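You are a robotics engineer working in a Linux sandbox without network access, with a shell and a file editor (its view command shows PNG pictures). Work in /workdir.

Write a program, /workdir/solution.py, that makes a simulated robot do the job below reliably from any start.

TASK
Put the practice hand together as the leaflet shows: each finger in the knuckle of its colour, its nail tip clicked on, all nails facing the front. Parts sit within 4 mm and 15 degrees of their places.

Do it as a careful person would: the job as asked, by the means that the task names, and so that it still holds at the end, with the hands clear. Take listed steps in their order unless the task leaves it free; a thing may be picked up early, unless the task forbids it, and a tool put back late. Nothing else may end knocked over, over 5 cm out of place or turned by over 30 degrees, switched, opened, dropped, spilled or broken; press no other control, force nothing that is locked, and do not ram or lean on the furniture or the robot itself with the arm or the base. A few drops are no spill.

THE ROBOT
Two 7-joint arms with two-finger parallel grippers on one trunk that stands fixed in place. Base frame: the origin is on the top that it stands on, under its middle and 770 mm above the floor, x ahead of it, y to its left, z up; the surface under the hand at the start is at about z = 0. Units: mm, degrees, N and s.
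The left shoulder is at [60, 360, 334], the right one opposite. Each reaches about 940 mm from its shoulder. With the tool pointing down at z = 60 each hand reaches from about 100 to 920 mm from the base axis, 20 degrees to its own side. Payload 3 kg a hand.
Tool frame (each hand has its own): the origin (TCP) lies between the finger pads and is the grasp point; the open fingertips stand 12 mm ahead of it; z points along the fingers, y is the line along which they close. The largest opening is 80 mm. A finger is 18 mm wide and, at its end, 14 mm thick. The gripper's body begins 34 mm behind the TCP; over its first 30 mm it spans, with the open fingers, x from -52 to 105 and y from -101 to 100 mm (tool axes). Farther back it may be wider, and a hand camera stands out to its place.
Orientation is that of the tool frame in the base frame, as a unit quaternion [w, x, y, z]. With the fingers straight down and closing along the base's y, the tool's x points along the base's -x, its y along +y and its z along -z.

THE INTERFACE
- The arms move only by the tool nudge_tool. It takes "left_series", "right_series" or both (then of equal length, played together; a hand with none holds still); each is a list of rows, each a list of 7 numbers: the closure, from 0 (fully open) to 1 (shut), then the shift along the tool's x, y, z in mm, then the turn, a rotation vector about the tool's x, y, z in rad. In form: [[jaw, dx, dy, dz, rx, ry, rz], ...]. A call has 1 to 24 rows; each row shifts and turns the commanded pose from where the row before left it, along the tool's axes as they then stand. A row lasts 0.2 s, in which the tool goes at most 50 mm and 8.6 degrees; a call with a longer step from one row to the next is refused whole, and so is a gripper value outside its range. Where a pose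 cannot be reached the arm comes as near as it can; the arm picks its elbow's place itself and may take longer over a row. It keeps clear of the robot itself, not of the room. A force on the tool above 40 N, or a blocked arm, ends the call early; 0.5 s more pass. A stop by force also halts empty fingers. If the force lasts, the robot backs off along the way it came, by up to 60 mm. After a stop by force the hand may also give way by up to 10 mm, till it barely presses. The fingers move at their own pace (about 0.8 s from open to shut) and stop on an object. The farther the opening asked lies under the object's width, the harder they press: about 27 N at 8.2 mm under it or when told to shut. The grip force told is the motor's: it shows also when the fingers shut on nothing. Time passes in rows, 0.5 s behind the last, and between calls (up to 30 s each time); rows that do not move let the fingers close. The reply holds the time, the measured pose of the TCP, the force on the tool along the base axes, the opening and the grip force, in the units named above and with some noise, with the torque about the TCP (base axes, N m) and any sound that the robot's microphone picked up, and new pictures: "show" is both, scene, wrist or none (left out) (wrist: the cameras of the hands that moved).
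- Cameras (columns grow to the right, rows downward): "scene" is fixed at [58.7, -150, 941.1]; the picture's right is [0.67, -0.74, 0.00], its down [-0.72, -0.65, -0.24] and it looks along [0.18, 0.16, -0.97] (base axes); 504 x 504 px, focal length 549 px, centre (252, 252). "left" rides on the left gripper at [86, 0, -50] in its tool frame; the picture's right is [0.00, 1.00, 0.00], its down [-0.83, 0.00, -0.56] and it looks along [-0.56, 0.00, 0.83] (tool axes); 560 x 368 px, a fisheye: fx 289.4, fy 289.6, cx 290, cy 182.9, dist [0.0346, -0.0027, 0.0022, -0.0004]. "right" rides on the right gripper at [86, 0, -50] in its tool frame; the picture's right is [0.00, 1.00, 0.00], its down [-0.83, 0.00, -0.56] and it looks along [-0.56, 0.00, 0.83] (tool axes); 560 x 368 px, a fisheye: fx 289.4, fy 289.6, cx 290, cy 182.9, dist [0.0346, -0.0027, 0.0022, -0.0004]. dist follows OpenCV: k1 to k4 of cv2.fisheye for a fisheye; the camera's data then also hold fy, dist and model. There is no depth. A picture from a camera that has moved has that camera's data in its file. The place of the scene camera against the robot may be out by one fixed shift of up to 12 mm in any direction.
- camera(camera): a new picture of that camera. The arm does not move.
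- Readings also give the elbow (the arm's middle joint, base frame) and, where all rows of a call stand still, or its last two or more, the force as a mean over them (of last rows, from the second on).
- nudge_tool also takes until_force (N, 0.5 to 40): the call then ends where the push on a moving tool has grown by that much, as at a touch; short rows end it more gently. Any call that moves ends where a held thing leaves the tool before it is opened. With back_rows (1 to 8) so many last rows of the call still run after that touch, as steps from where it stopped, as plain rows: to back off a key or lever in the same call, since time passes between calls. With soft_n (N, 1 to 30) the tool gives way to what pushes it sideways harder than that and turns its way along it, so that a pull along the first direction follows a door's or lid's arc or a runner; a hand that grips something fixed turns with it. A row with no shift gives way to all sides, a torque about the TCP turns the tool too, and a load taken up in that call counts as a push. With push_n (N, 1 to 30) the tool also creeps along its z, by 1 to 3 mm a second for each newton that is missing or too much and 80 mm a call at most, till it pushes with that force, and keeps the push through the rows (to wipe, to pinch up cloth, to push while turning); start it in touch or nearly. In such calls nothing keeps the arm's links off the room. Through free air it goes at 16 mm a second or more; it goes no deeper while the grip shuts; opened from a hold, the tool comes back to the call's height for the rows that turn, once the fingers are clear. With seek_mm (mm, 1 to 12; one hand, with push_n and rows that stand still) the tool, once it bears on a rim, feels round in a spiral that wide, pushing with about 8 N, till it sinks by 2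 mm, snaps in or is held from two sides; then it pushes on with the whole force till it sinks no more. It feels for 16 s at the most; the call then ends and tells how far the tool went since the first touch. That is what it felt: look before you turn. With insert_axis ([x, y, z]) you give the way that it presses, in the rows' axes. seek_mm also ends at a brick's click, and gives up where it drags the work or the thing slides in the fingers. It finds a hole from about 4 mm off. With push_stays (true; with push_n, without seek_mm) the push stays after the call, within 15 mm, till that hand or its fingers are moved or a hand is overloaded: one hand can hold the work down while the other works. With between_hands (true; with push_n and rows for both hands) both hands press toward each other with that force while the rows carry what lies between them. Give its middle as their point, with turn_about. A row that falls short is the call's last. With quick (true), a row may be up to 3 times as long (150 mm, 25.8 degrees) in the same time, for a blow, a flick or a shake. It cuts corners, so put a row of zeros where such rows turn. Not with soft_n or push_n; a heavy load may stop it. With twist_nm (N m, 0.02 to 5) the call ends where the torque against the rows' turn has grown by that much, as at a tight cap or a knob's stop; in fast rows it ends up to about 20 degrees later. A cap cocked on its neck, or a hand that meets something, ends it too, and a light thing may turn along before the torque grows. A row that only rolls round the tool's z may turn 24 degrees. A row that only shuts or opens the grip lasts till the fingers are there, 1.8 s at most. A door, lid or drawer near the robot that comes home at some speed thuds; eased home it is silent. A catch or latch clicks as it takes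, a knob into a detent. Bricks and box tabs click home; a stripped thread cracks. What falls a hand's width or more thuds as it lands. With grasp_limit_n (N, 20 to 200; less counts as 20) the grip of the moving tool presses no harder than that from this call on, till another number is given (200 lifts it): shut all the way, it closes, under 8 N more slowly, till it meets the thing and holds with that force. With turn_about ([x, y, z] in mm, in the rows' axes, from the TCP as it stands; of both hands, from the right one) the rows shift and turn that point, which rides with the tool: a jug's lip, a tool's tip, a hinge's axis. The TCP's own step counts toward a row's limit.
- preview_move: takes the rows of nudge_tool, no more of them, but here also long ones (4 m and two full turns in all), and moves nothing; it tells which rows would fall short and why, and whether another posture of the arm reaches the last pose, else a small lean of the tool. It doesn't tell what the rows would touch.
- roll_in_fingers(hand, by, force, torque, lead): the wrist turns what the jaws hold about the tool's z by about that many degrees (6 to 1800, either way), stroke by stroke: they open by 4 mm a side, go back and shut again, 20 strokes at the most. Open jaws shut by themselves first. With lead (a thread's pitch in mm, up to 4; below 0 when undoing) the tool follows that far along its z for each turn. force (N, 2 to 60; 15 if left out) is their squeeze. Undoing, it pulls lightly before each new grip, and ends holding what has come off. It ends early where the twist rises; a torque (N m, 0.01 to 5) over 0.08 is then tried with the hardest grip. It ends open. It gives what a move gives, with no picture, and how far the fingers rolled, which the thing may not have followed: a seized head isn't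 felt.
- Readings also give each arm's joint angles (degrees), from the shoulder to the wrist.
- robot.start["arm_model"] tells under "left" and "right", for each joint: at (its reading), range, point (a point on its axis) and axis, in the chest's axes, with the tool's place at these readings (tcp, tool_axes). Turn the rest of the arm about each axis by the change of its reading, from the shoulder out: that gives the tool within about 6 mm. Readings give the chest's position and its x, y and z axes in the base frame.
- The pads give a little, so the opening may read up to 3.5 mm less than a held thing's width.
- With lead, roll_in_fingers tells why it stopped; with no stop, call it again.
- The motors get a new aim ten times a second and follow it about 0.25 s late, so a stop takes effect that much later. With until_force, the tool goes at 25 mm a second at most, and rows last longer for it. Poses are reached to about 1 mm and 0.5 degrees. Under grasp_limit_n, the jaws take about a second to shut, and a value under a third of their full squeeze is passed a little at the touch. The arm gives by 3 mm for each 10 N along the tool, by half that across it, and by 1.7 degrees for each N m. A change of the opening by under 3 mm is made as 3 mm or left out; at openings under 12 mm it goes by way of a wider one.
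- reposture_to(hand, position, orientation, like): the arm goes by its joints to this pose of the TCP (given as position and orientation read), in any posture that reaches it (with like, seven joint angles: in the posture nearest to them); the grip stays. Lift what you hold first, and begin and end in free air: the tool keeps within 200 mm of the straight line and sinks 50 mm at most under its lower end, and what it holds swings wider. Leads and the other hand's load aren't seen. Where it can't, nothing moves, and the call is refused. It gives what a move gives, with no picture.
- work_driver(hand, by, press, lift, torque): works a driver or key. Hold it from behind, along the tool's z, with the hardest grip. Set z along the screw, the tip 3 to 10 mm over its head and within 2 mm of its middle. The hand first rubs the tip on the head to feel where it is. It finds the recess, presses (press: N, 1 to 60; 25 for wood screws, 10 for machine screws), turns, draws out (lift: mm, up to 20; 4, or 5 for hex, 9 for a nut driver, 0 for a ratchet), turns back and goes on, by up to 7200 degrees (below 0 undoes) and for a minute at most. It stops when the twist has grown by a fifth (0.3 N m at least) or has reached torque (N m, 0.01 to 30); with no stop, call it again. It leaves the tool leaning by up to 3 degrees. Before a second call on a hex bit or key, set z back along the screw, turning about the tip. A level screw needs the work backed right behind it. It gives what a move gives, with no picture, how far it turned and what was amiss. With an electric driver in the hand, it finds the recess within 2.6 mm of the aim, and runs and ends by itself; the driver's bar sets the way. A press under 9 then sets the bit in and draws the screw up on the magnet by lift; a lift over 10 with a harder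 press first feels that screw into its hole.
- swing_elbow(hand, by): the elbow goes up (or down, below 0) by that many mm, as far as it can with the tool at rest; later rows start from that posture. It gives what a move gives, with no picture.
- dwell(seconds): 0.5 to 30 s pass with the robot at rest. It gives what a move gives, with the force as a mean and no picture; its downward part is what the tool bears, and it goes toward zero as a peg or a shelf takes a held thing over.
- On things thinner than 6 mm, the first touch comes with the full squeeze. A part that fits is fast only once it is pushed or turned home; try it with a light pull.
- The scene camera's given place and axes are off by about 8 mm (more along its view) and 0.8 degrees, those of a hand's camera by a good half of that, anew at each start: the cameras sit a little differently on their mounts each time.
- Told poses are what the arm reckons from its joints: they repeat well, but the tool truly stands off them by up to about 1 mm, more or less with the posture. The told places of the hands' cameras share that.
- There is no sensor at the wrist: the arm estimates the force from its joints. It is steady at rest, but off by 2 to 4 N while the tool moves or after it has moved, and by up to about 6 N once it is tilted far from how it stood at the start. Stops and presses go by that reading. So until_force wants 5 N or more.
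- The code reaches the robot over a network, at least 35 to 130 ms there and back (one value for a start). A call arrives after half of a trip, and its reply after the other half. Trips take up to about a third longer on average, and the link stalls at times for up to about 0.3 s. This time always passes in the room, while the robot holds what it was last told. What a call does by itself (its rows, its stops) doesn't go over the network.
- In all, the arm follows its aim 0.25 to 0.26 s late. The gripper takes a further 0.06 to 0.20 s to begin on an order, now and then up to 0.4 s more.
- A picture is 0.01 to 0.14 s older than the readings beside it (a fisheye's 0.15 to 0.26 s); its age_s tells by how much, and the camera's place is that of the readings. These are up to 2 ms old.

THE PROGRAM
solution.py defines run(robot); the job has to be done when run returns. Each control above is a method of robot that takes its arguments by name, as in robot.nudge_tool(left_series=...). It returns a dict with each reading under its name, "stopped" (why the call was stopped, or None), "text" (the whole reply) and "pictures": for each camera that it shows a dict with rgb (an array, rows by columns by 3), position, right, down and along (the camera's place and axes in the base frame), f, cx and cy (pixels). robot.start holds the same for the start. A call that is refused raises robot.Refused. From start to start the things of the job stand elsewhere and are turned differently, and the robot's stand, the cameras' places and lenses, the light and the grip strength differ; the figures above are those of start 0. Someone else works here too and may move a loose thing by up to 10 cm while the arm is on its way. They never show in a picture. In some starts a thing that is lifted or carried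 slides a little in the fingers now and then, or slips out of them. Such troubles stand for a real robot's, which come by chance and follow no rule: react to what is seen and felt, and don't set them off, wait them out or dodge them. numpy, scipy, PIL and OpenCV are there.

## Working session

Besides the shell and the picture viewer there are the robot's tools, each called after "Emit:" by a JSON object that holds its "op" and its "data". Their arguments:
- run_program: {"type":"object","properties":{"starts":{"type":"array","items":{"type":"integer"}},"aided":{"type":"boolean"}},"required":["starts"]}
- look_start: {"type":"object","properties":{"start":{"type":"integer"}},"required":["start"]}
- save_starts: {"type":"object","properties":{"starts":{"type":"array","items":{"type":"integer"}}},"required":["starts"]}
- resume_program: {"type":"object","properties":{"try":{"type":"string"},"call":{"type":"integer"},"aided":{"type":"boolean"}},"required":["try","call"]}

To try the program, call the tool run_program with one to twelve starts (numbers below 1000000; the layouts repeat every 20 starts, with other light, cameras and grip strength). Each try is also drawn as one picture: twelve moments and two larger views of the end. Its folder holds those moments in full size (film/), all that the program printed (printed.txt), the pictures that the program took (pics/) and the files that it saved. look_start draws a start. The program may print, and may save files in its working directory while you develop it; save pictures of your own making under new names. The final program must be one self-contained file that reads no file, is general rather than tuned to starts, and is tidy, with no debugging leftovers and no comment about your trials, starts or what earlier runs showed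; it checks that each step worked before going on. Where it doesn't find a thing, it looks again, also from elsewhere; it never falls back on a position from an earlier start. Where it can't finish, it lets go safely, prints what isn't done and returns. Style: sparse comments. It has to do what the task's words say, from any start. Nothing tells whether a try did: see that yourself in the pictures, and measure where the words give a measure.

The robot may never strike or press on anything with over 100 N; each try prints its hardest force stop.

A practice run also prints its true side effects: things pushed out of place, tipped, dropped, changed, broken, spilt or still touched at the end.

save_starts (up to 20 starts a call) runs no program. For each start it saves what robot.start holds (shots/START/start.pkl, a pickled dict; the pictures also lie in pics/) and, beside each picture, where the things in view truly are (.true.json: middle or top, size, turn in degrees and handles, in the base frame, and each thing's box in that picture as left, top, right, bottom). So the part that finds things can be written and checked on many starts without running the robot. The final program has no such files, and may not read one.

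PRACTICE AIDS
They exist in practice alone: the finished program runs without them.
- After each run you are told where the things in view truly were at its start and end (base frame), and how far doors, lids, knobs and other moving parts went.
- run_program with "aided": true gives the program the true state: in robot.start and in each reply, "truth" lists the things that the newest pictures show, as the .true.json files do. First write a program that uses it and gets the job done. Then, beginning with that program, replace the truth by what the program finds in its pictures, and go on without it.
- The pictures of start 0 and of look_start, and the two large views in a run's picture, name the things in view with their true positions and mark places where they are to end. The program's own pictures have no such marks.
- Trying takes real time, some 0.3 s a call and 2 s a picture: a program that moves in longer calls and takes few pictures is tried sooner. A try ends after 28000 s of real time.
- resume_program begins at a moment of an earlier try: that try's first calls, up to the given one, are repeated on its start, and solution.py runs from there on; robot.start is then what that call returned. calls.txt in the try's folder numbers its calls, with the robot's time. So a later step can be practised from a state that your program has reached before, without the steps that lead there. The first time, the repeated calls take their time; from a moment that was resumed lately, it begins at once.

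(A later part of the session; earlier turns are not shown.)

View /workdir/v/a.png

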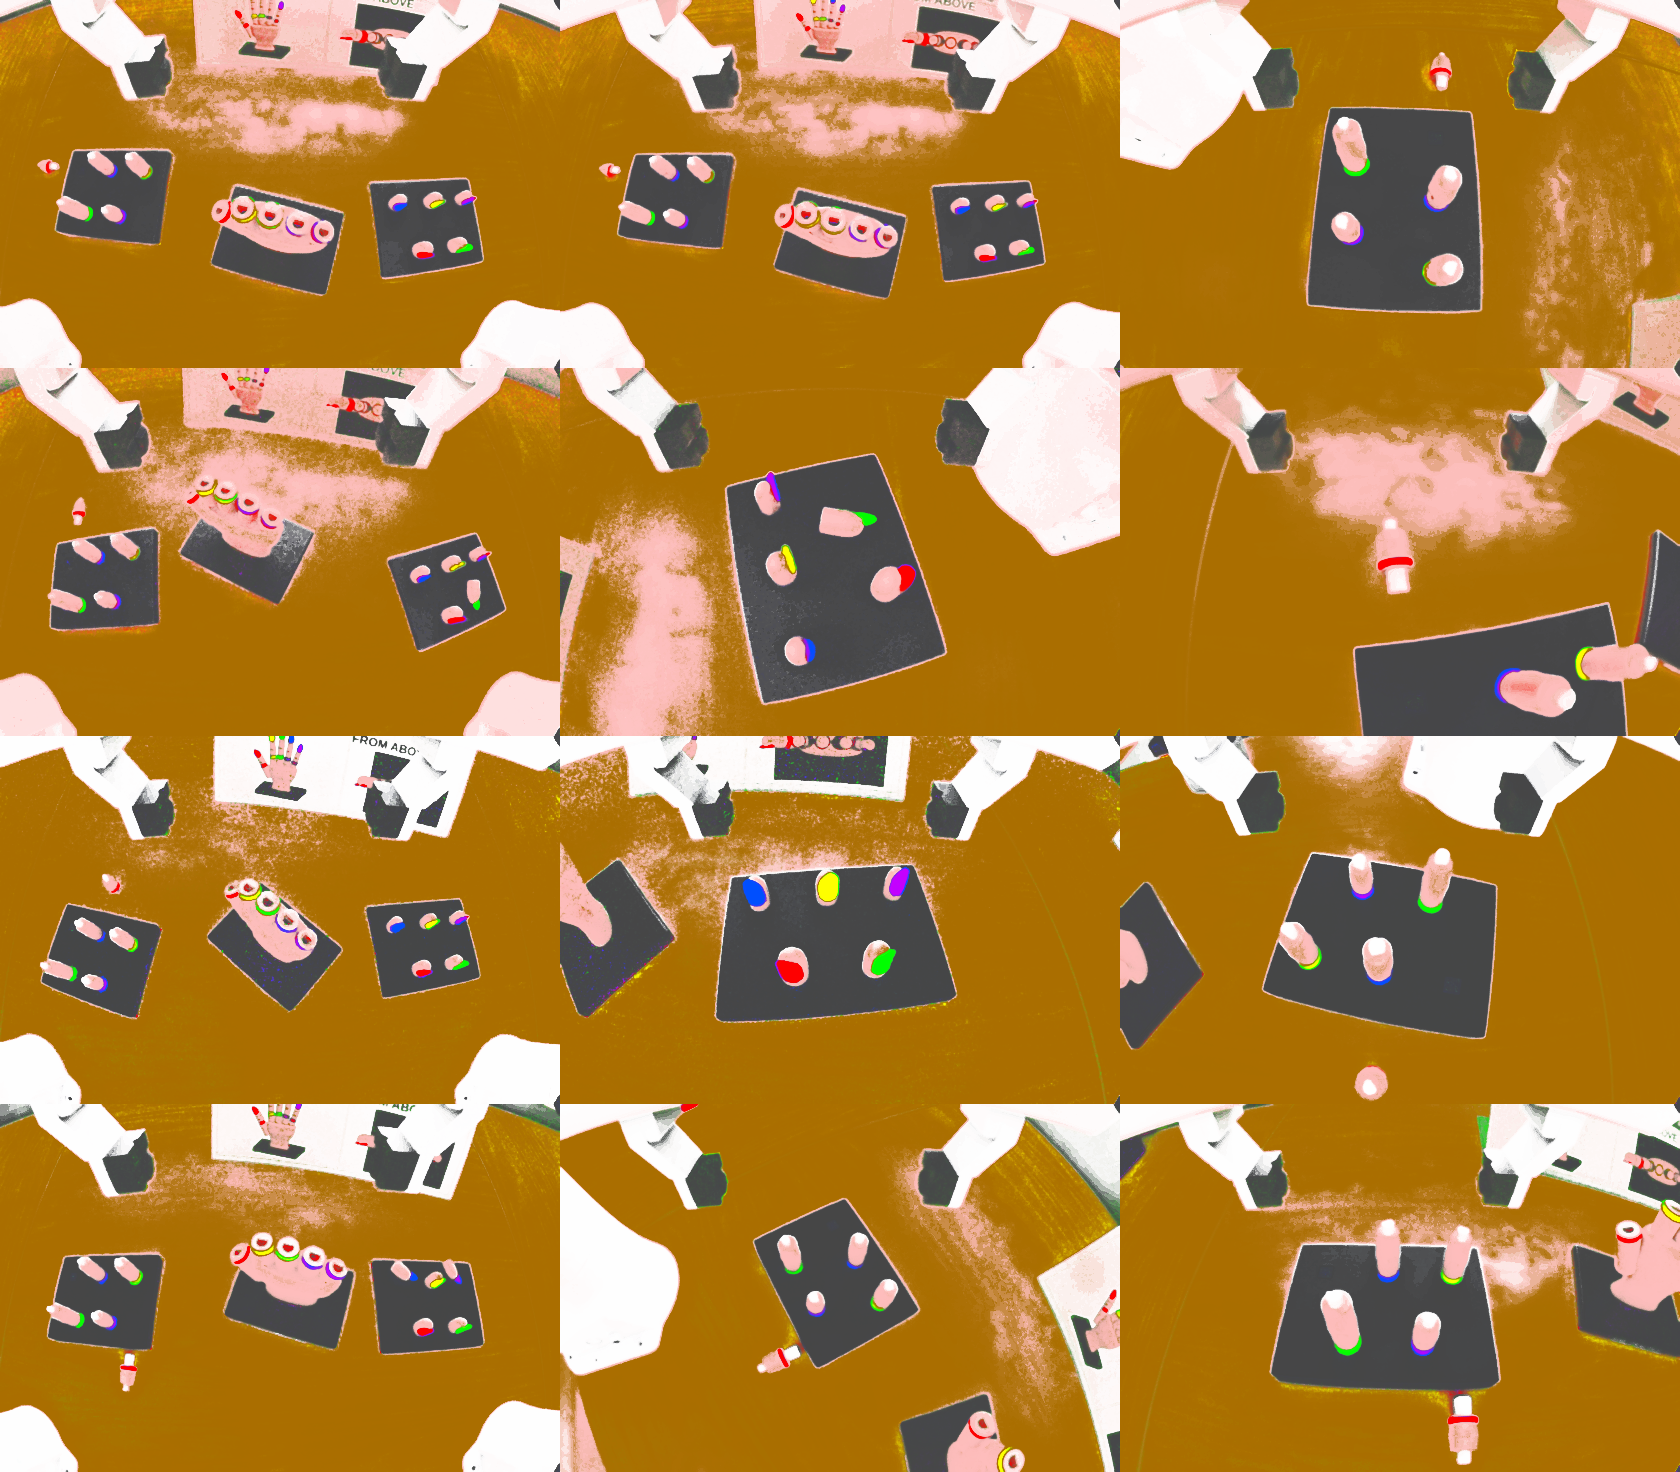

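```bash
cd /workdir && wc -l src/*.py dev/*.py && cat src/a_math.py src/b_shapes.py
```

```text
   71 src/a_math.py
  221 src/b_shapes.py
  227 src/c_vision.py
  145 src/c_zsearch.py
  172 src/d_arm.py
  128 src/e_room.py
   95 dev/base.py
   13 dev/cal0.py
   34 dev/e1.py
   34 dev/e2.py
   42 dev/e3.py
   35 dev/e4.py
   53 dev/e5.py
   59 dev/e6.py
   35 dev/e7.py
   10 dev/e8.py
  211 dev/fit0.py
   36 dev/lib.py
   13 dev/mont.py
   10 dev/show.py
   10 dev/show2.py
    7 dev/t.py
   22 dev/t1.py
   13 dev/t2.py
   29 dev/t3.py
   35 dev/t4.py
   22 dev/t5.py
   18 dev/t6.py
   18 dev/t7.py
   12 dev/t8.py
   12 dev/t9.py
   19 dev/truth.py
 1861 total
import copy
import functools
import itertools
from collections import namedtuple

import cv2
import numpy as np
from scipy.linalg import block_diag
from scipy.spatial import ConvexHull, cKDTree
from scipy.spatial.transform import Rotation

X, Y, Z = np.eye(3)


def unit(v):
    v = np.asarray(v, float)
    return v / np.linalg.norm(v, axis=-1, keepdims=True)


def norm(v):
    return float(np.linalg.norm(v))


def rotation(vector):
    return cv2.Rodrigues(np.asarray(vector, float))[0]


def turns(axis, angles):
    k = np.cross(np.eye(3), axis)
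    return np.eye(3) + np.sin(angles)[:, None, None] * k + (1 - np.cos(angles))[:, None, None] * (k @ k)


class Pose:
    """A rigid transform; `a @ b` chains two, `a(points)` moves points."""

    def __init__(self, p=(0, 0, 0), R=np.eye(3)):
        self.p, self.R = np.array(p, float), np.array(R, float)

    def __matmul__(self, other):
        return Pose(self.R @ other.p + self.p, self.R @ other.R)

    def __call__(self, points):
        return np.asarray(points, float) @ self.R.T + self.p

    @property
    def inv(self):
        return Pose(-self.R.T @ self.p, self.R.T)

    @property
    def rotvec(self):
        return Rotation.from_matrix(self.R).as_rotvec()

    @property
    def angle(self):
        return np.degrees(np.arccos(np.clip((np.trace(self.R) - 1) / 2, -1, 1)))

    def nudged(self, step):
        return self @ Pose(step[:3], rotation(step[3:]))

    def step_to(self, other):
        d = self.inv @ other
        return np.r_[d.p, d.rotvec]


def shift(x=0, y=0, z=0):
    return Pose((x, y, z))


def turn(axis, degrees):
    return Pose(R=rotation(np.radians(degrees) * axis))


# Shapes. A part's z runs from its foot to its top and its nail faces -y.

WOOD, SKIN, WHITE, DARK, RED, YELLOW, GREEN, BLUE, PURPLE, OTHER = range(10)
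Digit = namedtuple("Digit", "name colour radius length tip_radius knuckle_radius x z fan")
DIGITS = [
    Digit("middle", GREEN, 9.2, 57.0, 8.75, 10.35, -11.0, 131.0, 0),
    Digit("ring", BLUE, 8.8, 51.0, 8.35, 9.95, 14.0, 128.0, 6),
    Digit("index", YELLOW, 9.0, 47.0, 8.6, 10.2, -35.8, 127.0, -8),
    Digit("little", PURPLE, 8.2, 35.0, 7.8, 9.4, 38.0, 119.0, 14),
    Digit("thumb", RED, 10.1, 25.0, 9.5, 11.3, -63.6, 90.0, -33),
]
ROOT_PEG, TOP_PEG, TIP_BODY, HAND_BASE = 14.3, 8.0, 27.7, 14.0
FACET = 22.5
SIDES = unit([v for v in itertools.product(range(-3, 4), repeat=3) if max(map(abs, v)) == 3])


def box(x, y, z):
    return np.array(list(itertools.product(x, y, z)), float)


def lathe(profile, sides=24):
    a = np.arange(sides) * 2 * np.pi / sides
    grow = 2 / (1 + np.cos(np.pi / sides))
    return np.array([(grow * r * np.cos(b), grow * r * np.sin(b), z) for z, r in profile for b in a])


def end_face(label, z, place=Pose()):
    return Piece(label, place(box((-99, 99), (-99, 99), (z - 0.01, z + 0.01))))


def bounding_sphere(points):
    centre = (points.max(0) + points.min(0)) / 2
    return centre, np.linalg.norm(points - centre, axis=1).max()


def keyed(radius, flat, heights):
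    """An octagonal prism with a flat at the back: the shape of pegs and sockets."""
    a = np.radians([180, 225, 270, 315, 360])
    half = radius - flat * np.tan(np.pi / 8)
    outline = [*zip(radius * np.cos(a), radius * np.sin(a)), (half, flat), (-half, flat)]
    return np.array([(x, y, z) for x, y in outline for z in heights])


class Piece:
    """A convex solid of one material. Marks are solids that paint the surface within them."""

    def __init__(self, label, corners, marks=(), exact=True):
        self.hull = ConvexHull(corners)
        self.label, self.marks, self.exact = label, marks, exact
        self.corners = self.hull.points[self.hull.vertices]
        planes = self.hull.equations
        self.planes = planes[np.unique(planes.round(4), axis=0, return_index=True)[1]].astype(np.float32)
        self.centre, self.radius = bounding_sphere(self.corners)

    def gap(self, points):
        return (points.astype(np.float32) @ self.planes[:, :3].T + self.planes[:, 3]).max(1)

    def paint(self, points):
        """For each point the number of the mark on it, 0 for none."""
        found = np.zeros(len(points), int)
        for number, mark in enumerate(self.marks, 1):
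            found[mark.gap(points) < 0] = number
        return found

    def hit(self, origin, rays):
        """The distance along each ray to the piece, inf for a miss."""
        distance = np.full(len(rays), np.inf)
        c = self.centre - origin
        near = np.flatnonzero(c @ c - (rays @ c) ** 2 < self.radius ** 2)
        inside = -(self.planes[:, :3] @ origin + self.planes[:, 3]).astype(np.float32)
        if len(near) and (inside < 0).any():
            inverse = self.planes[:, :3] / (inside[:, None] + 1e-9) @ rays[near].astype(np.float32).T
            enter, leave = inverse[inside < 0].min(0), inverse[inside >= 0].max(0)
            ok = (enter > 0) & (enter > leave)
            distance[near[ok]] = 1 / enter[ok]
        return distance

    def sample(self, spacing):
        """Points spread evenly over the surface, with their normals and labels."""
        tri = self.hull.points[self.hull.simplices]
        area = np.linalg.norm(np.cross(tri[:, 1] - tri[:, 0], tri[:, 2] - tri[:, 0]), axis=1) / 2
        k = np.arange(int(area.sum() / spacing ** 2)) + 0.5
        face = np.searchsorted(np.cumsum(area), k * spacing ** 2)
        u, v = np.sqrt(k * 0.7548777 % 1), k * 0.5698403 % 1
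        points = np.einsum("nk,nkj->nj", np.c_[1 - u, u * v, u - u * v], tri[face])
        labels = np.array([piece.label for piece in (self, *self.marks)])
        return points, self.hull.equations[face, :3], labels[self.paint(points)]


class Shape:
    def __init__(self, pieces, spacing):
        self.pieces, self.spacing = pieces, spacing
        self.corners = np.vstack([p.corners for p in pieces])
        self.centre, self.radius = bounding_sphere(self.corners)
        points, normals, labels = map(np.concatenate, zip(*(p.sample(spacing) for p in pieces)))
        outside = self.gap(points + 0.1 * normals) > 0
        self.points, self.normals, self.labels = points[outside], normals[outside], labels[outside]
        self.probes = np.vstack([self.points] + [p.corners[::1 + len(p.corners) // 40] for p in pieces])

    def gap(self, points):
        return np.min([p.gap(points) for p in self.pieces], axis=0)

    def shown(self):
        """The area that each surface point shows from each of the SIDES."""
        areas = []
        for side in SIDES:
            eye = self.centre + (150 + 2 * self.radius) * side
            rays, distance = unit(self.points - eye), np.linalg.norm(self.points - eye, axis=1)
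            seen = np.min([p.hit(eye, rays) for p in self.pieces], axis=0) > distance - 0.5
            areas.append(seen * np.maximum(0, -(rays * self.normals).sum(1)) * self.spacing ** 2)
        return np.array(areas, np.float32)


class Thing:
    def __init__(self, name, shape, pose=None):
        self.name, self.shape, self.pose = name, shape, pose

    def at(self, pose):
        other = copy.copy(self)
        other.pose = pose
        return other

    @property
    def centre(self):
        return self.pose(self.shape.centre)

    def gap(self, other, limit=40.0):
        """The free distance to another thing, as far as it is under the limit."""
        if norm(self.centre - other.centre) > self.shape.radius + other.shape.radius + limit:
            return limit
        for a, b in ((self, other), (other, self)):
            points = (a.pose.inv @ b.pose)(b.shape.probes)
            low, high = a.shape.corners.min(0) - limit, a.shape.corners.max(0) + limit
            points = points[((points > low) & (points < high)).all(1)]
            if len(points):
                limit = min(limit, float(a.shape.gap(points).min()))
        return limit


class Part(Thing):
    """A finger or a nail tip."""

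    def __init__(self, digit, is_tip):
        shape = tip_shape(digit) if is_tip else finger_shape(digit)
        super().__init__(digit.name + (" nail tip" if is_tip else " finger"), shape)
        self.digit, self.is_tip = digit, is_tip
        self.radius = digit.tip_radius if is_tip else digit.radius
        self.length = TIP_BODY if is_tip else digit.length
        self.hold_height = 22.5 if is_tip else digit.length - 2
        self.travel = TOP_PEG if is_tip else ROOT_PEG
        self.seat = knuckle(digit) @ shift(z=digit.length if is_tip else 0)
        self.seated = False


def knuckle(digit):
    return shift(digit.x, 0, digit.z) @ turn(Y, digit.fan)


def finger_shape(digit):
    r, length = digit.radius, digit.length
    body = lathe([(0, r), (0.38 * length, r + 0.15), (0.55 * length, r + 0.4), (length, r - 0.8)])
    return Shape([
        Piece(SKIN, body, [end_face(SKIN, length)]),
        Piece(digit.colour, lathe([(1, r + 0.3), (5, r + 0.3)])),
        Piece(WHITE, keyed(4.3, 2.2, (length, length + TOP_PEG)), [end_face(WHITE, length + TOP_PEG)]),
        Piece(WHITE, keyed(5.6, 2.8, (-ROOT_PEG, 0))),
    ], 2.5)


def tip_shape(digit):
    r, k = digit.tip_radius, digit.tip_radius / 8.5
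    sections = [(8.5, 2.8, 0.3, 0), (11, 6.5, 0.5, 2.1), (18, 7.5, 0.5, 3.2), (26, 7.2, 0.5, 3.1),
                (33, 5.6, 0.4, 1.6), (36.3, 3.2, 0.1, 0.8), (38.1, 0.8, -0.3, 0.3)]
    nail = [(half * k * s, -r - ridge + (ridge + edge * k) * s * s, z)
            for z, half, ridge, edge in sections for s in np.linspace(-1, 1, 7)]
    body = lathe([(0, r), (14, r + 0.3), (22, r - 0.4 * k), (TIP_BODY, r - 3.3 * k)])
    hole = Piece(DARK, keyed(4.6, 2.4, (-1, 0.1)))
    return Shape([Piece(SKIN, body, [hole]), Piece(digit.colour, nail)], 2.5)


def hand_shape():
    def palm(rings):
        return Piece(SKIN, np.vstack([lathe([(z, 1)]) * (a, b, 1) for z, a, b in rings]), exact=False)

    pieces = [Piece(DARK, box((-75, 75), (-55, 55), (0, HAND_BASE)), exact=False),
              palm([(HAND_BASE, 31, 20), (36, 30, 18)]),
              palm([(36, 30, 18), (62, 44, 17), (88, 47, 15), (98, 44, 13)])]
    for digit in DIGITS:
        place, r = knuckle(digit), digit.knuckle_radius
        hole = Piece(DARK, place(keyed(5.93, 3.0, (-0.1, 1))))
        pieces.append(Piece(SKIN, place(lathe([(-32, r), (-8, r)])), exact=False))
        pieces.append(Piece(SKIN, place(lathe([(-8, r), (0, r)])), [end_face(SKIN, 0, place), hole]))
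        pieces.append(Piece(digit.colour, place(lathe([(-4.9, r + 0.2), (-1, r + 0.2)]))))
    return Shape(pieces, 4)


def plate_shape(height):
    return Shape([Piece(DARK, box((-85, 85), (-65, 65), (0, height)), [end_face(DARK, height)])], 8)


def leaflet_shape(*more):
    side = [(0, 0), (134, 265), (193, 0)]
    return Shape([Piece(OTHER, [(x, y, z) for x in (-210, 210) for y, z in side]), *more], 15)


@functools.lru_cache(None)
def gripper_shape(opening):
    half = opening / 2
    pieces = [Piece(OTHER, np.vstack([box((-x, x), (-y, y), (z,)) for x, y, z in
                                    ((14, 98, -33), (25, 103, -70), (32, 103, -112))])),
              Piece(OTHER, box((-53, -25), (-19, 19), (-86, -44)))]
    camera = [(73, -59), (90, -46), (112, -74), (93, -90), (25, -102), (25, -85)]
    pieces.append(Piece(OTHER, [(x, y, z) for x, z in camera for y in (-15, 15)]))
    for s in (-1, 1):
        pieces.append(Piece(OTHER, box((-9.5, 9.5), (s * half, s * (half + 14.5)), (-8.5, 11.5))))
        pieces.append(Piece(OTHER, np.vstack([box((-10, 10), (s * (half + 8), s * (half + 16)), (-7,)),
                                            box((-12, 12), (s * (half + 13), s * (half + 29)), (-34, -24))])))
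    return Shape(pieces, 8)
```

```bash
cd /workdir && cat src/c_vision.py src/c_zsearch.py
```

```text
# Pictures, and fitting shapes to their edges.

OPPONENT = np.array([[0.5, 0.5, 0.5], [1.8, -1.8, 0], [0.8, 0.8, -1.6]], np.float32)
Outline = namedtuple("Outline", "pixels normals points")

# Colours as pinkness, warmth and lightness against the table's wood: label, mean, spread.
TONES = [
    (WOOD, (0.03, 0.09, -0.25), (0.05, 0.09, 0.22)), (WOOD, (-0.02, 0, 0), (0.04, 0.08, 0.12)),
    (WOOD, (0.06, -0.22, 0.12), (0.04, 0.1, 0.13)), (SKIN, (0.21, -0.14, -0.44), (0.05, 0.12, 0.28)),
    (SKIN, (0.17, -0.22, -0.08), (0.04, 0.07, 0.15)), (SKIN, (0.15, -0.37, 0.22), (0.04, 0.08, 0.13)),
    (WHITE, (0.15, -0.53, 0.08), (0.04, 0.07, 0.2)), (WHITE, (0.13, -0.64, 0.44), (0.04, 0.08, 0.15)),
    (DARK, (0.2, -0.54, -1.2), (0.08, 0.22, 0.35)), (DARK, (0.17, -0.77, -0.64), (0.05, 0.1, 0.18)),
    (RED, (1.4, 0.85, -1.2), (0.45, 0.3, 0.4)), (RED, (0.6, 0.2, -0.65), (0.2, 0.24, 0.45)),
    (YELLOW, (-1.1, 1, -0.6), (0.3, 0.3, 0.3)), (YELLOW, (-0.4, 0.2, -0.35), (0.2, 0.24, 0.35)),
    (GREEN, (-1, -0.4, -1), (0.5, 0.25, 0.35)), (GREEN, (-0.3, -0.35, -0.5), (0.2, 0.15, 0.4)),
    (BLUE, (0.85, -1.6, -1.1), (0.22, 0.45, 0.35)), (BLUE, (0.52, -0.85, -0.6), (0.14, 0.2, 0.45)),
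    (PURPLE, (1.6, -0.8, -1), (0.5, 0.18, 0.35)), (PURPLE, (0.75, -0.52, -0.6), (0.22, 0.14, 0.45)),
]
TONE_LOW, TONE_STEP, TONE_CELLS = np.array([-1.2, -1.8, -1.8]), np.array([0.02, 0.04, 0.1]), (140, 72, 26)


@functools.lru_cache(None)
def chances():
    """For each label, how likely a pixel in each cell of colour belongs to it."""
    cells = (TONE_LOW + TONE_STEP * np.indices(TONE_CELLS).reshape(3, -1).T).astype(np.float32)
    table = np.zeros((OTHER + 1, len(cells)), np.float32)
    for label, mean, spread in TONES:
        table[label] += (1 + (((cells - mean) / spread) ** 2).sum(1) / 8) ** -5.5 / np.prod(spread)
    table /= table.sum(0)
    table[OTHER] = 1 - table[WOOD]
    return table


def picture_axes(picture):
    return Rotation.from_matrix(np.array([picture["right"], picture["down"], picture["along"]]).T).as_matrix()


class Camera:
    """A wrist camera; its pose is its place on the gripper."""

    def __init__(self, picture, tool):
        self.pose = self.told = tool.inv @ Pose(picture["position"], picture_axes(picture))
        self.size = np.array(picture["rgb"].shape[1::-1])
        self.focal = np.array([picture["f"], picture["fy"]], np.float32)
        self.centre = np.array([picture["cx"], picture["cy"]], np.float32)
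        self.lens = np.array([*picture["dist"][::-1], 1], np.float32)
        self.wood = []

    def bent(self, angle):
        return angle * np.polyval(self.lens, angle * angle)

    def pixels(self, x, y, z):
        r = np.sqrt(x * x + y * y) + 1e-6
        scale = self.bent(np.minimum(np.arctan2(r, z), 1.6)) / r
        return x * scale * self.focal[0] + self.centre[0], y * scale * self.focal[1] + self.centre[1]

    def cells(self, rgb):
        """The colour cell of each pixel."""
        r, g, b = np.log(cv2.GaussianBlur(rgb.astype(np.float32), (0, 0), 0.6) + 12).transpose(2, 0, 1)
        tones = np.stack([r + b - 2 * g, r - b, (r + g + b) / 3], -1)
        some = tones[::4, ::4].reshape(-1, 3)
        wood = some[(some[:, 1] > 0.35) & (some[:, 0] < 0)]
        usual = np.median(wood if len(wood) > len(some) / 10 else some, axis=0)
        if len(wood) > len(some) / 4:
            self.wood.append(usual[:2].copy())
        if self.wood:
            usual[:2] = np.median(self.wood, axis=0)
        index = np.rint((tones - usual - TONE_LOW) / TONE_STEP).astype(int)
        return np.ravel_multi_index(index.transpose(2, 0, 1), TONE_CELLS, mode="clip").astype(np.int32)

    def rays(self, pixels):
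        flat, angles = (pixels - self.centre) / self.focal, np.linspace(0, 1.6, 400)
        r = np.linalg.norm(flat, axis=1) + 1e-9
        angle = np.interp(r, self.bent(angles), angles)
        return np.c_[flat * (np.sin(angle) / r)[:, None], np.cos(angle)]


class View:
    """A picture; its pose is that of the tool which took it."""

    def __init__(self, picture, arm):
        self.camera, self.rgb = arm.camera, picture["rgb"]
        self.cells = self.camera.cells(self.rgb)
        self.pose = self.told = Pose(arm.pose.p, picture_axes(picture) @ arm.camera.told.R.T)
        self.gripper = arm.gripper(self.pose)
        self.contrast = self.rgb.astype(np.float32) @ OPPONENT.T

    @property
    def eye(self):
        return self.pose @ self.camera.pose

    def project(self, points):
        return np.stack(self.camera.pixels(*self.eye.inv(points).T), -1)

    def rays(self, pixels):
        return self.camera.rays(pixels) @ self.eye.R.T

    def cast(self, pieces, pixels):
        """For each pixel the nearest of the placed pieces (-1 for none), the mark on it and its distance."""
        eye, rays = self.eye.p, self.rays(pixels)
        first, mark, depth = np.full(len(rays), -1), np.zeros(len(rays), int), np.full(len(rays), 5000.0)
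        for i, (piece, pose) in enumerate(pieces):
            origin, local = (eye - pose.p) @ pose.R, rays @ pose.R
            distance = piece.hit(origin, local)
            nearer = np.flatnonzero(distance < depth)
            first[nearer], depth[nearer] = i, distance[nearer]
            mark[nearer] = piece.paint(origin + local[nearer] * distance[nearer, None])
        return first, mark, depth

    def in_the_way(self, thing, others):
        """The pieces of other things that may hide some of a thing."""
        eye = self.eye.p
        axis, distance = unit(thing.centre - eye), norm(thing.centre - eye)
        found = []
        for other in [*others, self.gripper]:
            for piece in other.shape.pieces:
                offset = other.pose(piece.centre) - eye
                along = offset @ axis
                reach = piece.radius + 1.3 * thing.shape.radius * max(0, along + piece.radius) / distance
                if along - piece.radius < distance + thing.shape.radius and norm(offset - along * axis) < reach:
                    found.append((piece, other.pose))
        return found

    def outline(self, thing, others):
        """The edges that a thing should show: their pixels, their normals and their points on the thing."""
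        pieces = [(piece, thing.pose) for piece in thing.shape.pieces]
        exact = np.array([piece.exact for piece, _ in pieces])
        corners = self.project(thing.pose(np.vstack([piece.corners for piece, _ in pieces if piece.exact])))
        low, high = np.maximum(corners.min(0) - 4, 6), np.minimum(corners.max(0) + 4, self.camera.size - 6)
        if (high - low < 8).any():
            return None
        pieces += self.in_the_way(thing, others)
        exact = np.r_[exact, np.zeros(len(pieces) + 1 - len(exact), bool)]

        def regions(pixels):
            first, mark, depth = self.cast(pieces, pixels)
            return np.where(exact[first], 1 + 4 * first + mark, 0), depth - 1.5 * ~exact[first]

        step = np.clip(np.sqrt(np.prod(high - low)) / 70, 1.2, 3)
        grid = np.stack(np.meshgrid(*(np.arange(a, b, step) for a, b in zip(low, high))), -1)
        region = regions(grid.reshape(-1, 2))[0].reshape(grid.shape[:2])
        across, down = region[:, 1:] != region[:, :-1], region[1:] != region[:-1]
        a, b = np.r_[grid[:, :-1][across], grid[:-1][down]], np.r_[grid[:, 1:][across], grid[1:][down]]
        if len(a) < 10:
            return None
        region_a = np.r_[region[:, :-1][across], region[:-1][down]]
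        for _ in range(4):
            middle = (a + b) / 2
            same = (regions(middle)[0] == region_a)[:, None]
            a, b = np.where(same, middle, a), np.where(same, b, middle)
        sides, depths = (found.reshape(2, -1) for found in regions(np.r_[a, b]))
        pixels = (a + b) / 2
        keys = np.c_[pixels, 100 * np.sort(sides.T)]
        spacing, near = cKDTree(keys).query(keys, 5)
        local = pixels[near] - pixels[near].mean(1, keepdims=True)
        spread, axes = np.linalg.eigh(local.transpose(0, 2, 1) @ local)
        keep = (spread[:, 0] < 0.03 * spread[:, 1]) & (spacing[:, -1] < 4 * step)
        keep &= np.choose(depths.argmin(0), sides) > 0
        points = self.eye.p + self.rays(pixels) * depths.min(0)[:, None]
        return Outline(pixels[keep], axes[keep, :, 0], thing.pose.inv(points[keep])) if keep.any() else None

    def slopes(self, pixels, normals, reach):
        """The contrast across each edge at half-pixel steps within reach."""
        steps = np.arange(-reach - 1, reach + 1.1, 0.5)
        line = pixels[:, None] + normals[:, None] * steps[:, None]
        along = (normals[:, ::-1] * (1, -1))[:, None]
        profile = sum(cv2.remap(self.contrast, (line + k * along).astype(np.float32), None, cv2.INTER_CUBIC)
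                      for k in (-1, 0, 1)) / 3
        return np.linalg.norm(profile[:, 4:] - profile[:, :-4], axis=-1)

    def edges(self, pixels, normals, reach):
        """How far along each normal the picture has its edge, and how much that edge counts."""
        slopes = self.slopes(pixels, normals, reach)
        peak = slopes[:, 1:-1].argmax(1) + 1
        before, top, after = np.take_along_axis(slopes, peak[:, None] + (-1, 0, 1), 1).T
        offset = (peak + 0.5 * (before - after) / np.minimum(before - 2 * top + after, -1e-6)) / 2 - reach
        weight = (top >= np.maximum(before, after)) * np.clip((top - 8) / 30, 0, 1)
        return np.where(weight > 0, offset, 0), weight


def leeway(shifts, degrees, axes=np.eye(3)):
    """How firmly a guessed pose holds, given how far it may be off along and about the axes."""
    spread = np.r_[np.broadcast_to(shifts, 3), np.radians(np.broadcast_to(degrees, 3))]
    frame = np.kron(np.eye(2), axes)
    return frame @ np.diag(spread ** -2.0) @ frame.T


def refine(free, views, others, reaches):
    """Fits poses to the edges in the views, searching as many pixels far as each of the reaches says.

    `free` maps things, cameras and views to their leeway. Returns the share of the edges that were met.
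    """
    things = [item for item in free if isinstance(item, Thing)]
    anchors = [getattr(item, "told", item.pose) for item in free]
    firmness = block_diag(*free.values())
    met = 0.0
    for reach in reaches:
        rows, offsets, weights = [], [], []
        for view, thing in itertools.product(views, things):
            outline = view.outline(thing, [t for t in (*things, *others) if t is not thing])
            if outline is None:
                continue
            points = thing.pose(outline.points)
            slope = np.stack([((view.project(points + 0.2 * axis) - view.project(points - 0.2 * axis))
                               * outline.normals).sum(1) / 0.4 for axis in (X, Y, Z)], 1)
            moved = {thing: (1, thing.pose), view.camera: (-1, view.eye), view: (-1, view.pose)}
            row = np.zeros((len(points), len(free), 6))
            for i, item in enumerate(free):
                if item in moved:
                    sign, frame = moved[item]
                    row[:, i] = sign * np.c_[slope @ frame.R, np.cross(points - frame.p, slope) @ frame.R]
            offset, weight = view.edges(outline.pixels, outline.normals, reach)
            rows.append(row.reshape(len(points), -1)), offsets.append(offset), weights.append(weight)
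        if not rows:
            return 0.0
        rows, offsets, weights = map(np.concatenate, (rows, offsets, weights))
        pull = firmness @ np.concatenate([item.pose.step_to(anchor) for item, anchor in zip(free, anchors)])
        step = np.zeros(rows.shape[1])
        for scale in np.geomspace(reach, max(reach / 5, 0.6), 6):
            weighted = rows.T * (weights / 4 / (1 + ((offsets - rows @ step) / scale) ** 2) ** 2)
            step = np.linalg.solve(weighted @ rows + firmness, weighted @ offsets + pull)
        for item, change in zip(free, step.reshape(-1, 6)):
            item.pose = item.pose.nudged(change)
        met = np.mean((weights > 0) & (np.abs(offsets - rows @ step) < 0.9))
    return met


# Searching the pictures for things, by the colours that their shapes would show.

Match = namedtuple("Match", "score share thing")
TELLING = np.array([1, 1, 2, 1, 2, 2, 2, 2, 2, 1], np.float32)
WORK_AREA = np.stack(np.meshgrid(np.arange(90, 560, 3.0), np.arange(-480, 481, 3.0)), -1)


class Sight:
    """A view, less what known things hide in it."""

    def __init__(self, view, things):
        self.view, self.eye = view, view.eye
        grid = np.stack(np.meshgrid(*(np.arange(1.5, n, 4) for n in view.camera.size)), -1)
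        pieces = [(piece, t.pose) for t in (*things, view.gripper) for piece in t.shape.pieces]
        self.depth = view.cast(pieces, grid.reshape(-1, 2))[2].reshape(grid.shape[:2]).astype(np.float32) + 2
        self.depth[[0, -1]] = self.depth[:, [0, -1]] = 0

    def read(self, x, y, z):
        """The colour cells at points in the camera's frame, and whether the points are in sight."""
        u, v = (np.clip(w + 0.5, 0, n - 1).astype(np.int32)
                for w, n in zip(self.view.camera.pixels(x, y, z), self.view.camera.size))
        return self.view.cells[v, u], x * x + y * y + z * z < self.depth[v // 4, u // 4] ** 2


def agreement(shape, R, p, sights, stride=1):
    """For many poses: the area that shows the shape's colours less that which doesn't, and all area in sight."""
    points, labels = shape.points[::stride].T.astype(np.float32), shape.labels[::stride]
    shown = shape.shown[:, ::stride] * TELLING[labels] * stride
    score, area = np.zeros((2, len(p)))
    for sight in sights:
        side = ((np.einsum("nji,nj->ni", R, sight.eye.p - p) - shape.centre) @ SIDES.T).argmax(1)
        turned = (sight.eye.R.T @ R).astype(np.float32).transpose(1, 0, 2)
        cells, seen = sight.read(*(turned @ points + sight.eye.inv(p).T.astype(np.float32)[..., None]))
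        weight = shown[side] * seen
        score += (weight * (2 * chances()[labels, cells] - 1)).sum(1)
        area += weight.sum(1)
    return score, area


def stacked(poses):
    return np.array([pose.R for pose in poses]), np.array([pose.p for pose in poses])


def polished(thing, R, p, sights, jitter):
    """Improves each pose by trying small changes: shifts, turns about the vertical and about its own z."""
    shape, random, tries = thing.shape, np.random.default_rng(0), 24
    for scale in (1, 0.8, 0.6, 0.45, 0.3, 0.2):
        change = random.normal(size=(len(p), tries, 5)) * jitter * scale
        change[:, 0] = 0
        change = change.reshape(-1, 5)
        centres = np.repeat(p + R @ shape.centre, tries, 0) + change[:, :3]
        R = turns(Z, np.radians(change[:, 3])) @ np.repeat(R, tries, 0) @ turns(Z, np.radians(change[:, 4]))
        p = centres - R @ shape.centre
        score, area = agreement(shape, R, p, sights, 1 + len(shape.points) // 300)
        best = score.reshape(-1, tries).argmax(1) + np.arange(0, len(p), tries)
        R, p = R[best], p[best]
    score, area = agreement(shape, R, p, sights)
    return [Match(s, s / max(a, 300), thing.at(Pose(*pose))) for s, a, *pose in zip(score, area, p, R)]


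def search(thing, groups, sights, jitter, keep=5):
    """Polishes the best pose from each of the most promising groups of poses; best first."""
    found = []
    for R, p in groups:
        score = agreement(thing.shape, R, p, sights, 1 + len(thing.shape.points) // 90)[0]
        found.append((score.max(), R[score.argmax()], p[score.argmax()]))
    found = sorted(found, key=lambda f: -f[0])[:keep]
    if not found:
        return []
    matches = polished(thing, np.array([f[1] for f in found]), np.array([f[2] for f in found]), sights, jitter)
    return sorted(matches, key=lambda m: -m.score)


def spots(sights, labels, height, size):
    """Places at a height where a patch of that size has these labels in all pictures; most certain first."""
    points = np.c_[WORK_AREA.reshape(-1, 2), np.full(WORK_AREA.size // 2, height)]
    chance = chances()[labels].sum(0)
    total, count = np.zeros((2, len(points)))
    for sight in sights:
        cells, seen = sight.read(*sight.eye.inv(points).T.astype(np.float32))
        total, count = total + seen * chance[cells], count + seen
    mean = cv2.GaussianBlur((total / (count + 0.3)).reshape(WORK_AREA.shape[:2]), (0, 0), size / 12)
    peaks = (mean == cv2.dilate(mean, np.ones((size // 3 | 1,) * 2))) & (mean > 0.45)
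    return points[peaks.ravel()][np.argsort(-mean[peaks])]


def around(radius):
    return [shift()] + [turn(Z, a) @ shift(radius) @ turn(Z, -a) for a in range(0, 360, 60)]


def stances(part, in_block):
    """The ways a part may stand, and lie, at the origin."""
    foot = 0 if part.is_tip or in_block else ROOT_PEG
    yaws, rolls = (range(0, 360, 30), (0, 60, 90, 120, 180, 240, 270, 300)) if part.is_tip else ([0], [0])
    standing = [spot @ shift(z=foot) @ turn(Z, yaw) for spot in around(3.5) for yaw in yaws]
    lying = [shift(z=part.radius + 0.3) @ turn(Z, heading) @ turn(Y, 90) @ turn(Z, roll) @ shift(z=-f * part.length)
             for heading in range(0, 360, 20) for roll in rolls for f in (0.3, 0.5, 0.7)]
    return stacked(standing), stacked(lying)


def assign(matches, least_share):
    """The best matches, at most one for a name and one for a place."""
    taken = []
    for match in sorted(matches, key=lambda m: -m.score):
        if match.share > least_share and all(
                match.thing.name != t.thing.name and match.thing.gap(t.thing, 1) > -4 for t in taken):
            taken.append(match)
    return {match.thing.name: match for match in taken}


def find_bases(things, views, others):
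    """Matches for the hand and the plates."""
    sights = [Sight(view, others) for view in views]
    R, p = stacked([spot @ turn(Z, yaw) for spot in around(14) for yaw in range(0, 360, 12)])
    groups = [(R, p + spot * (1, 1, 0)) for spot in spots(sights, [DARK, SKIN], 15, 100)[:7]]
    return assign([m for t in things for m in search(t, groups, sights, (6, 6, 0, 6, 0), 4)], 0.4)


def find_leaflet(views, others):
    """The pose of the leaflet, told by its lower edge against the table."""
    edge = Thing("leaflet", leaflet_shape(Piece(WOOD, box((-230, 230), (-70, 0), (0, 0.5)))))
    groups = [stacked([shift(x, y) @ turn(Z, yaw) for x in range(340, 700, 20) for y in range(-320, 321, 40)])
              for yaw in range(-130, -49, 10)]
    best = search(edge, groups, [Sight(view, others) for view in views], (10, 20, 0, 4, 0), 3)[0]
    return best.thing.pose if best.share > 0.5 else None


def find_parts(parts, views, others, plates):
    """Matches for loose parts, on the table or on the plates, given with the heights of their tops."""
    sights = [Sight(view, others) for view in views]
    places = []
    for plate, top, height in [(None, 0, 9), (None, 0, 27)] + [(plate, top, top + 9) for plate, top in plates]:
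        found = spots(sights, [SKIN, RED, YELLOW, GREEN, BLUE, PURPLE], height, 16)
        for spot in found[:40]:
            inside = {t: -t.shape.pieces[0].gap(t.pose.inv([(*spot[:2], -1e3)]) * (1, 1, 0) + (0, 0, 5))[0] for t, _ in plates}
            if inside[plate] > -8 if plate else max(inside.values(), default=0) < 4:
                places.append((np.r_[spot[:2], top], top > HAND_BASE))
    matches = []
    for part in parts:
        ways = [stances(part, False), stances(part, True)]
        groups = [(R, p + spot) for spot, in_block in places for R, p in ways[in_block]]
        matches += search(part, groups, sights, (2.5, 2.5, 0.7, 10, 15), 6)
    return assign(matches, 0.3)
```

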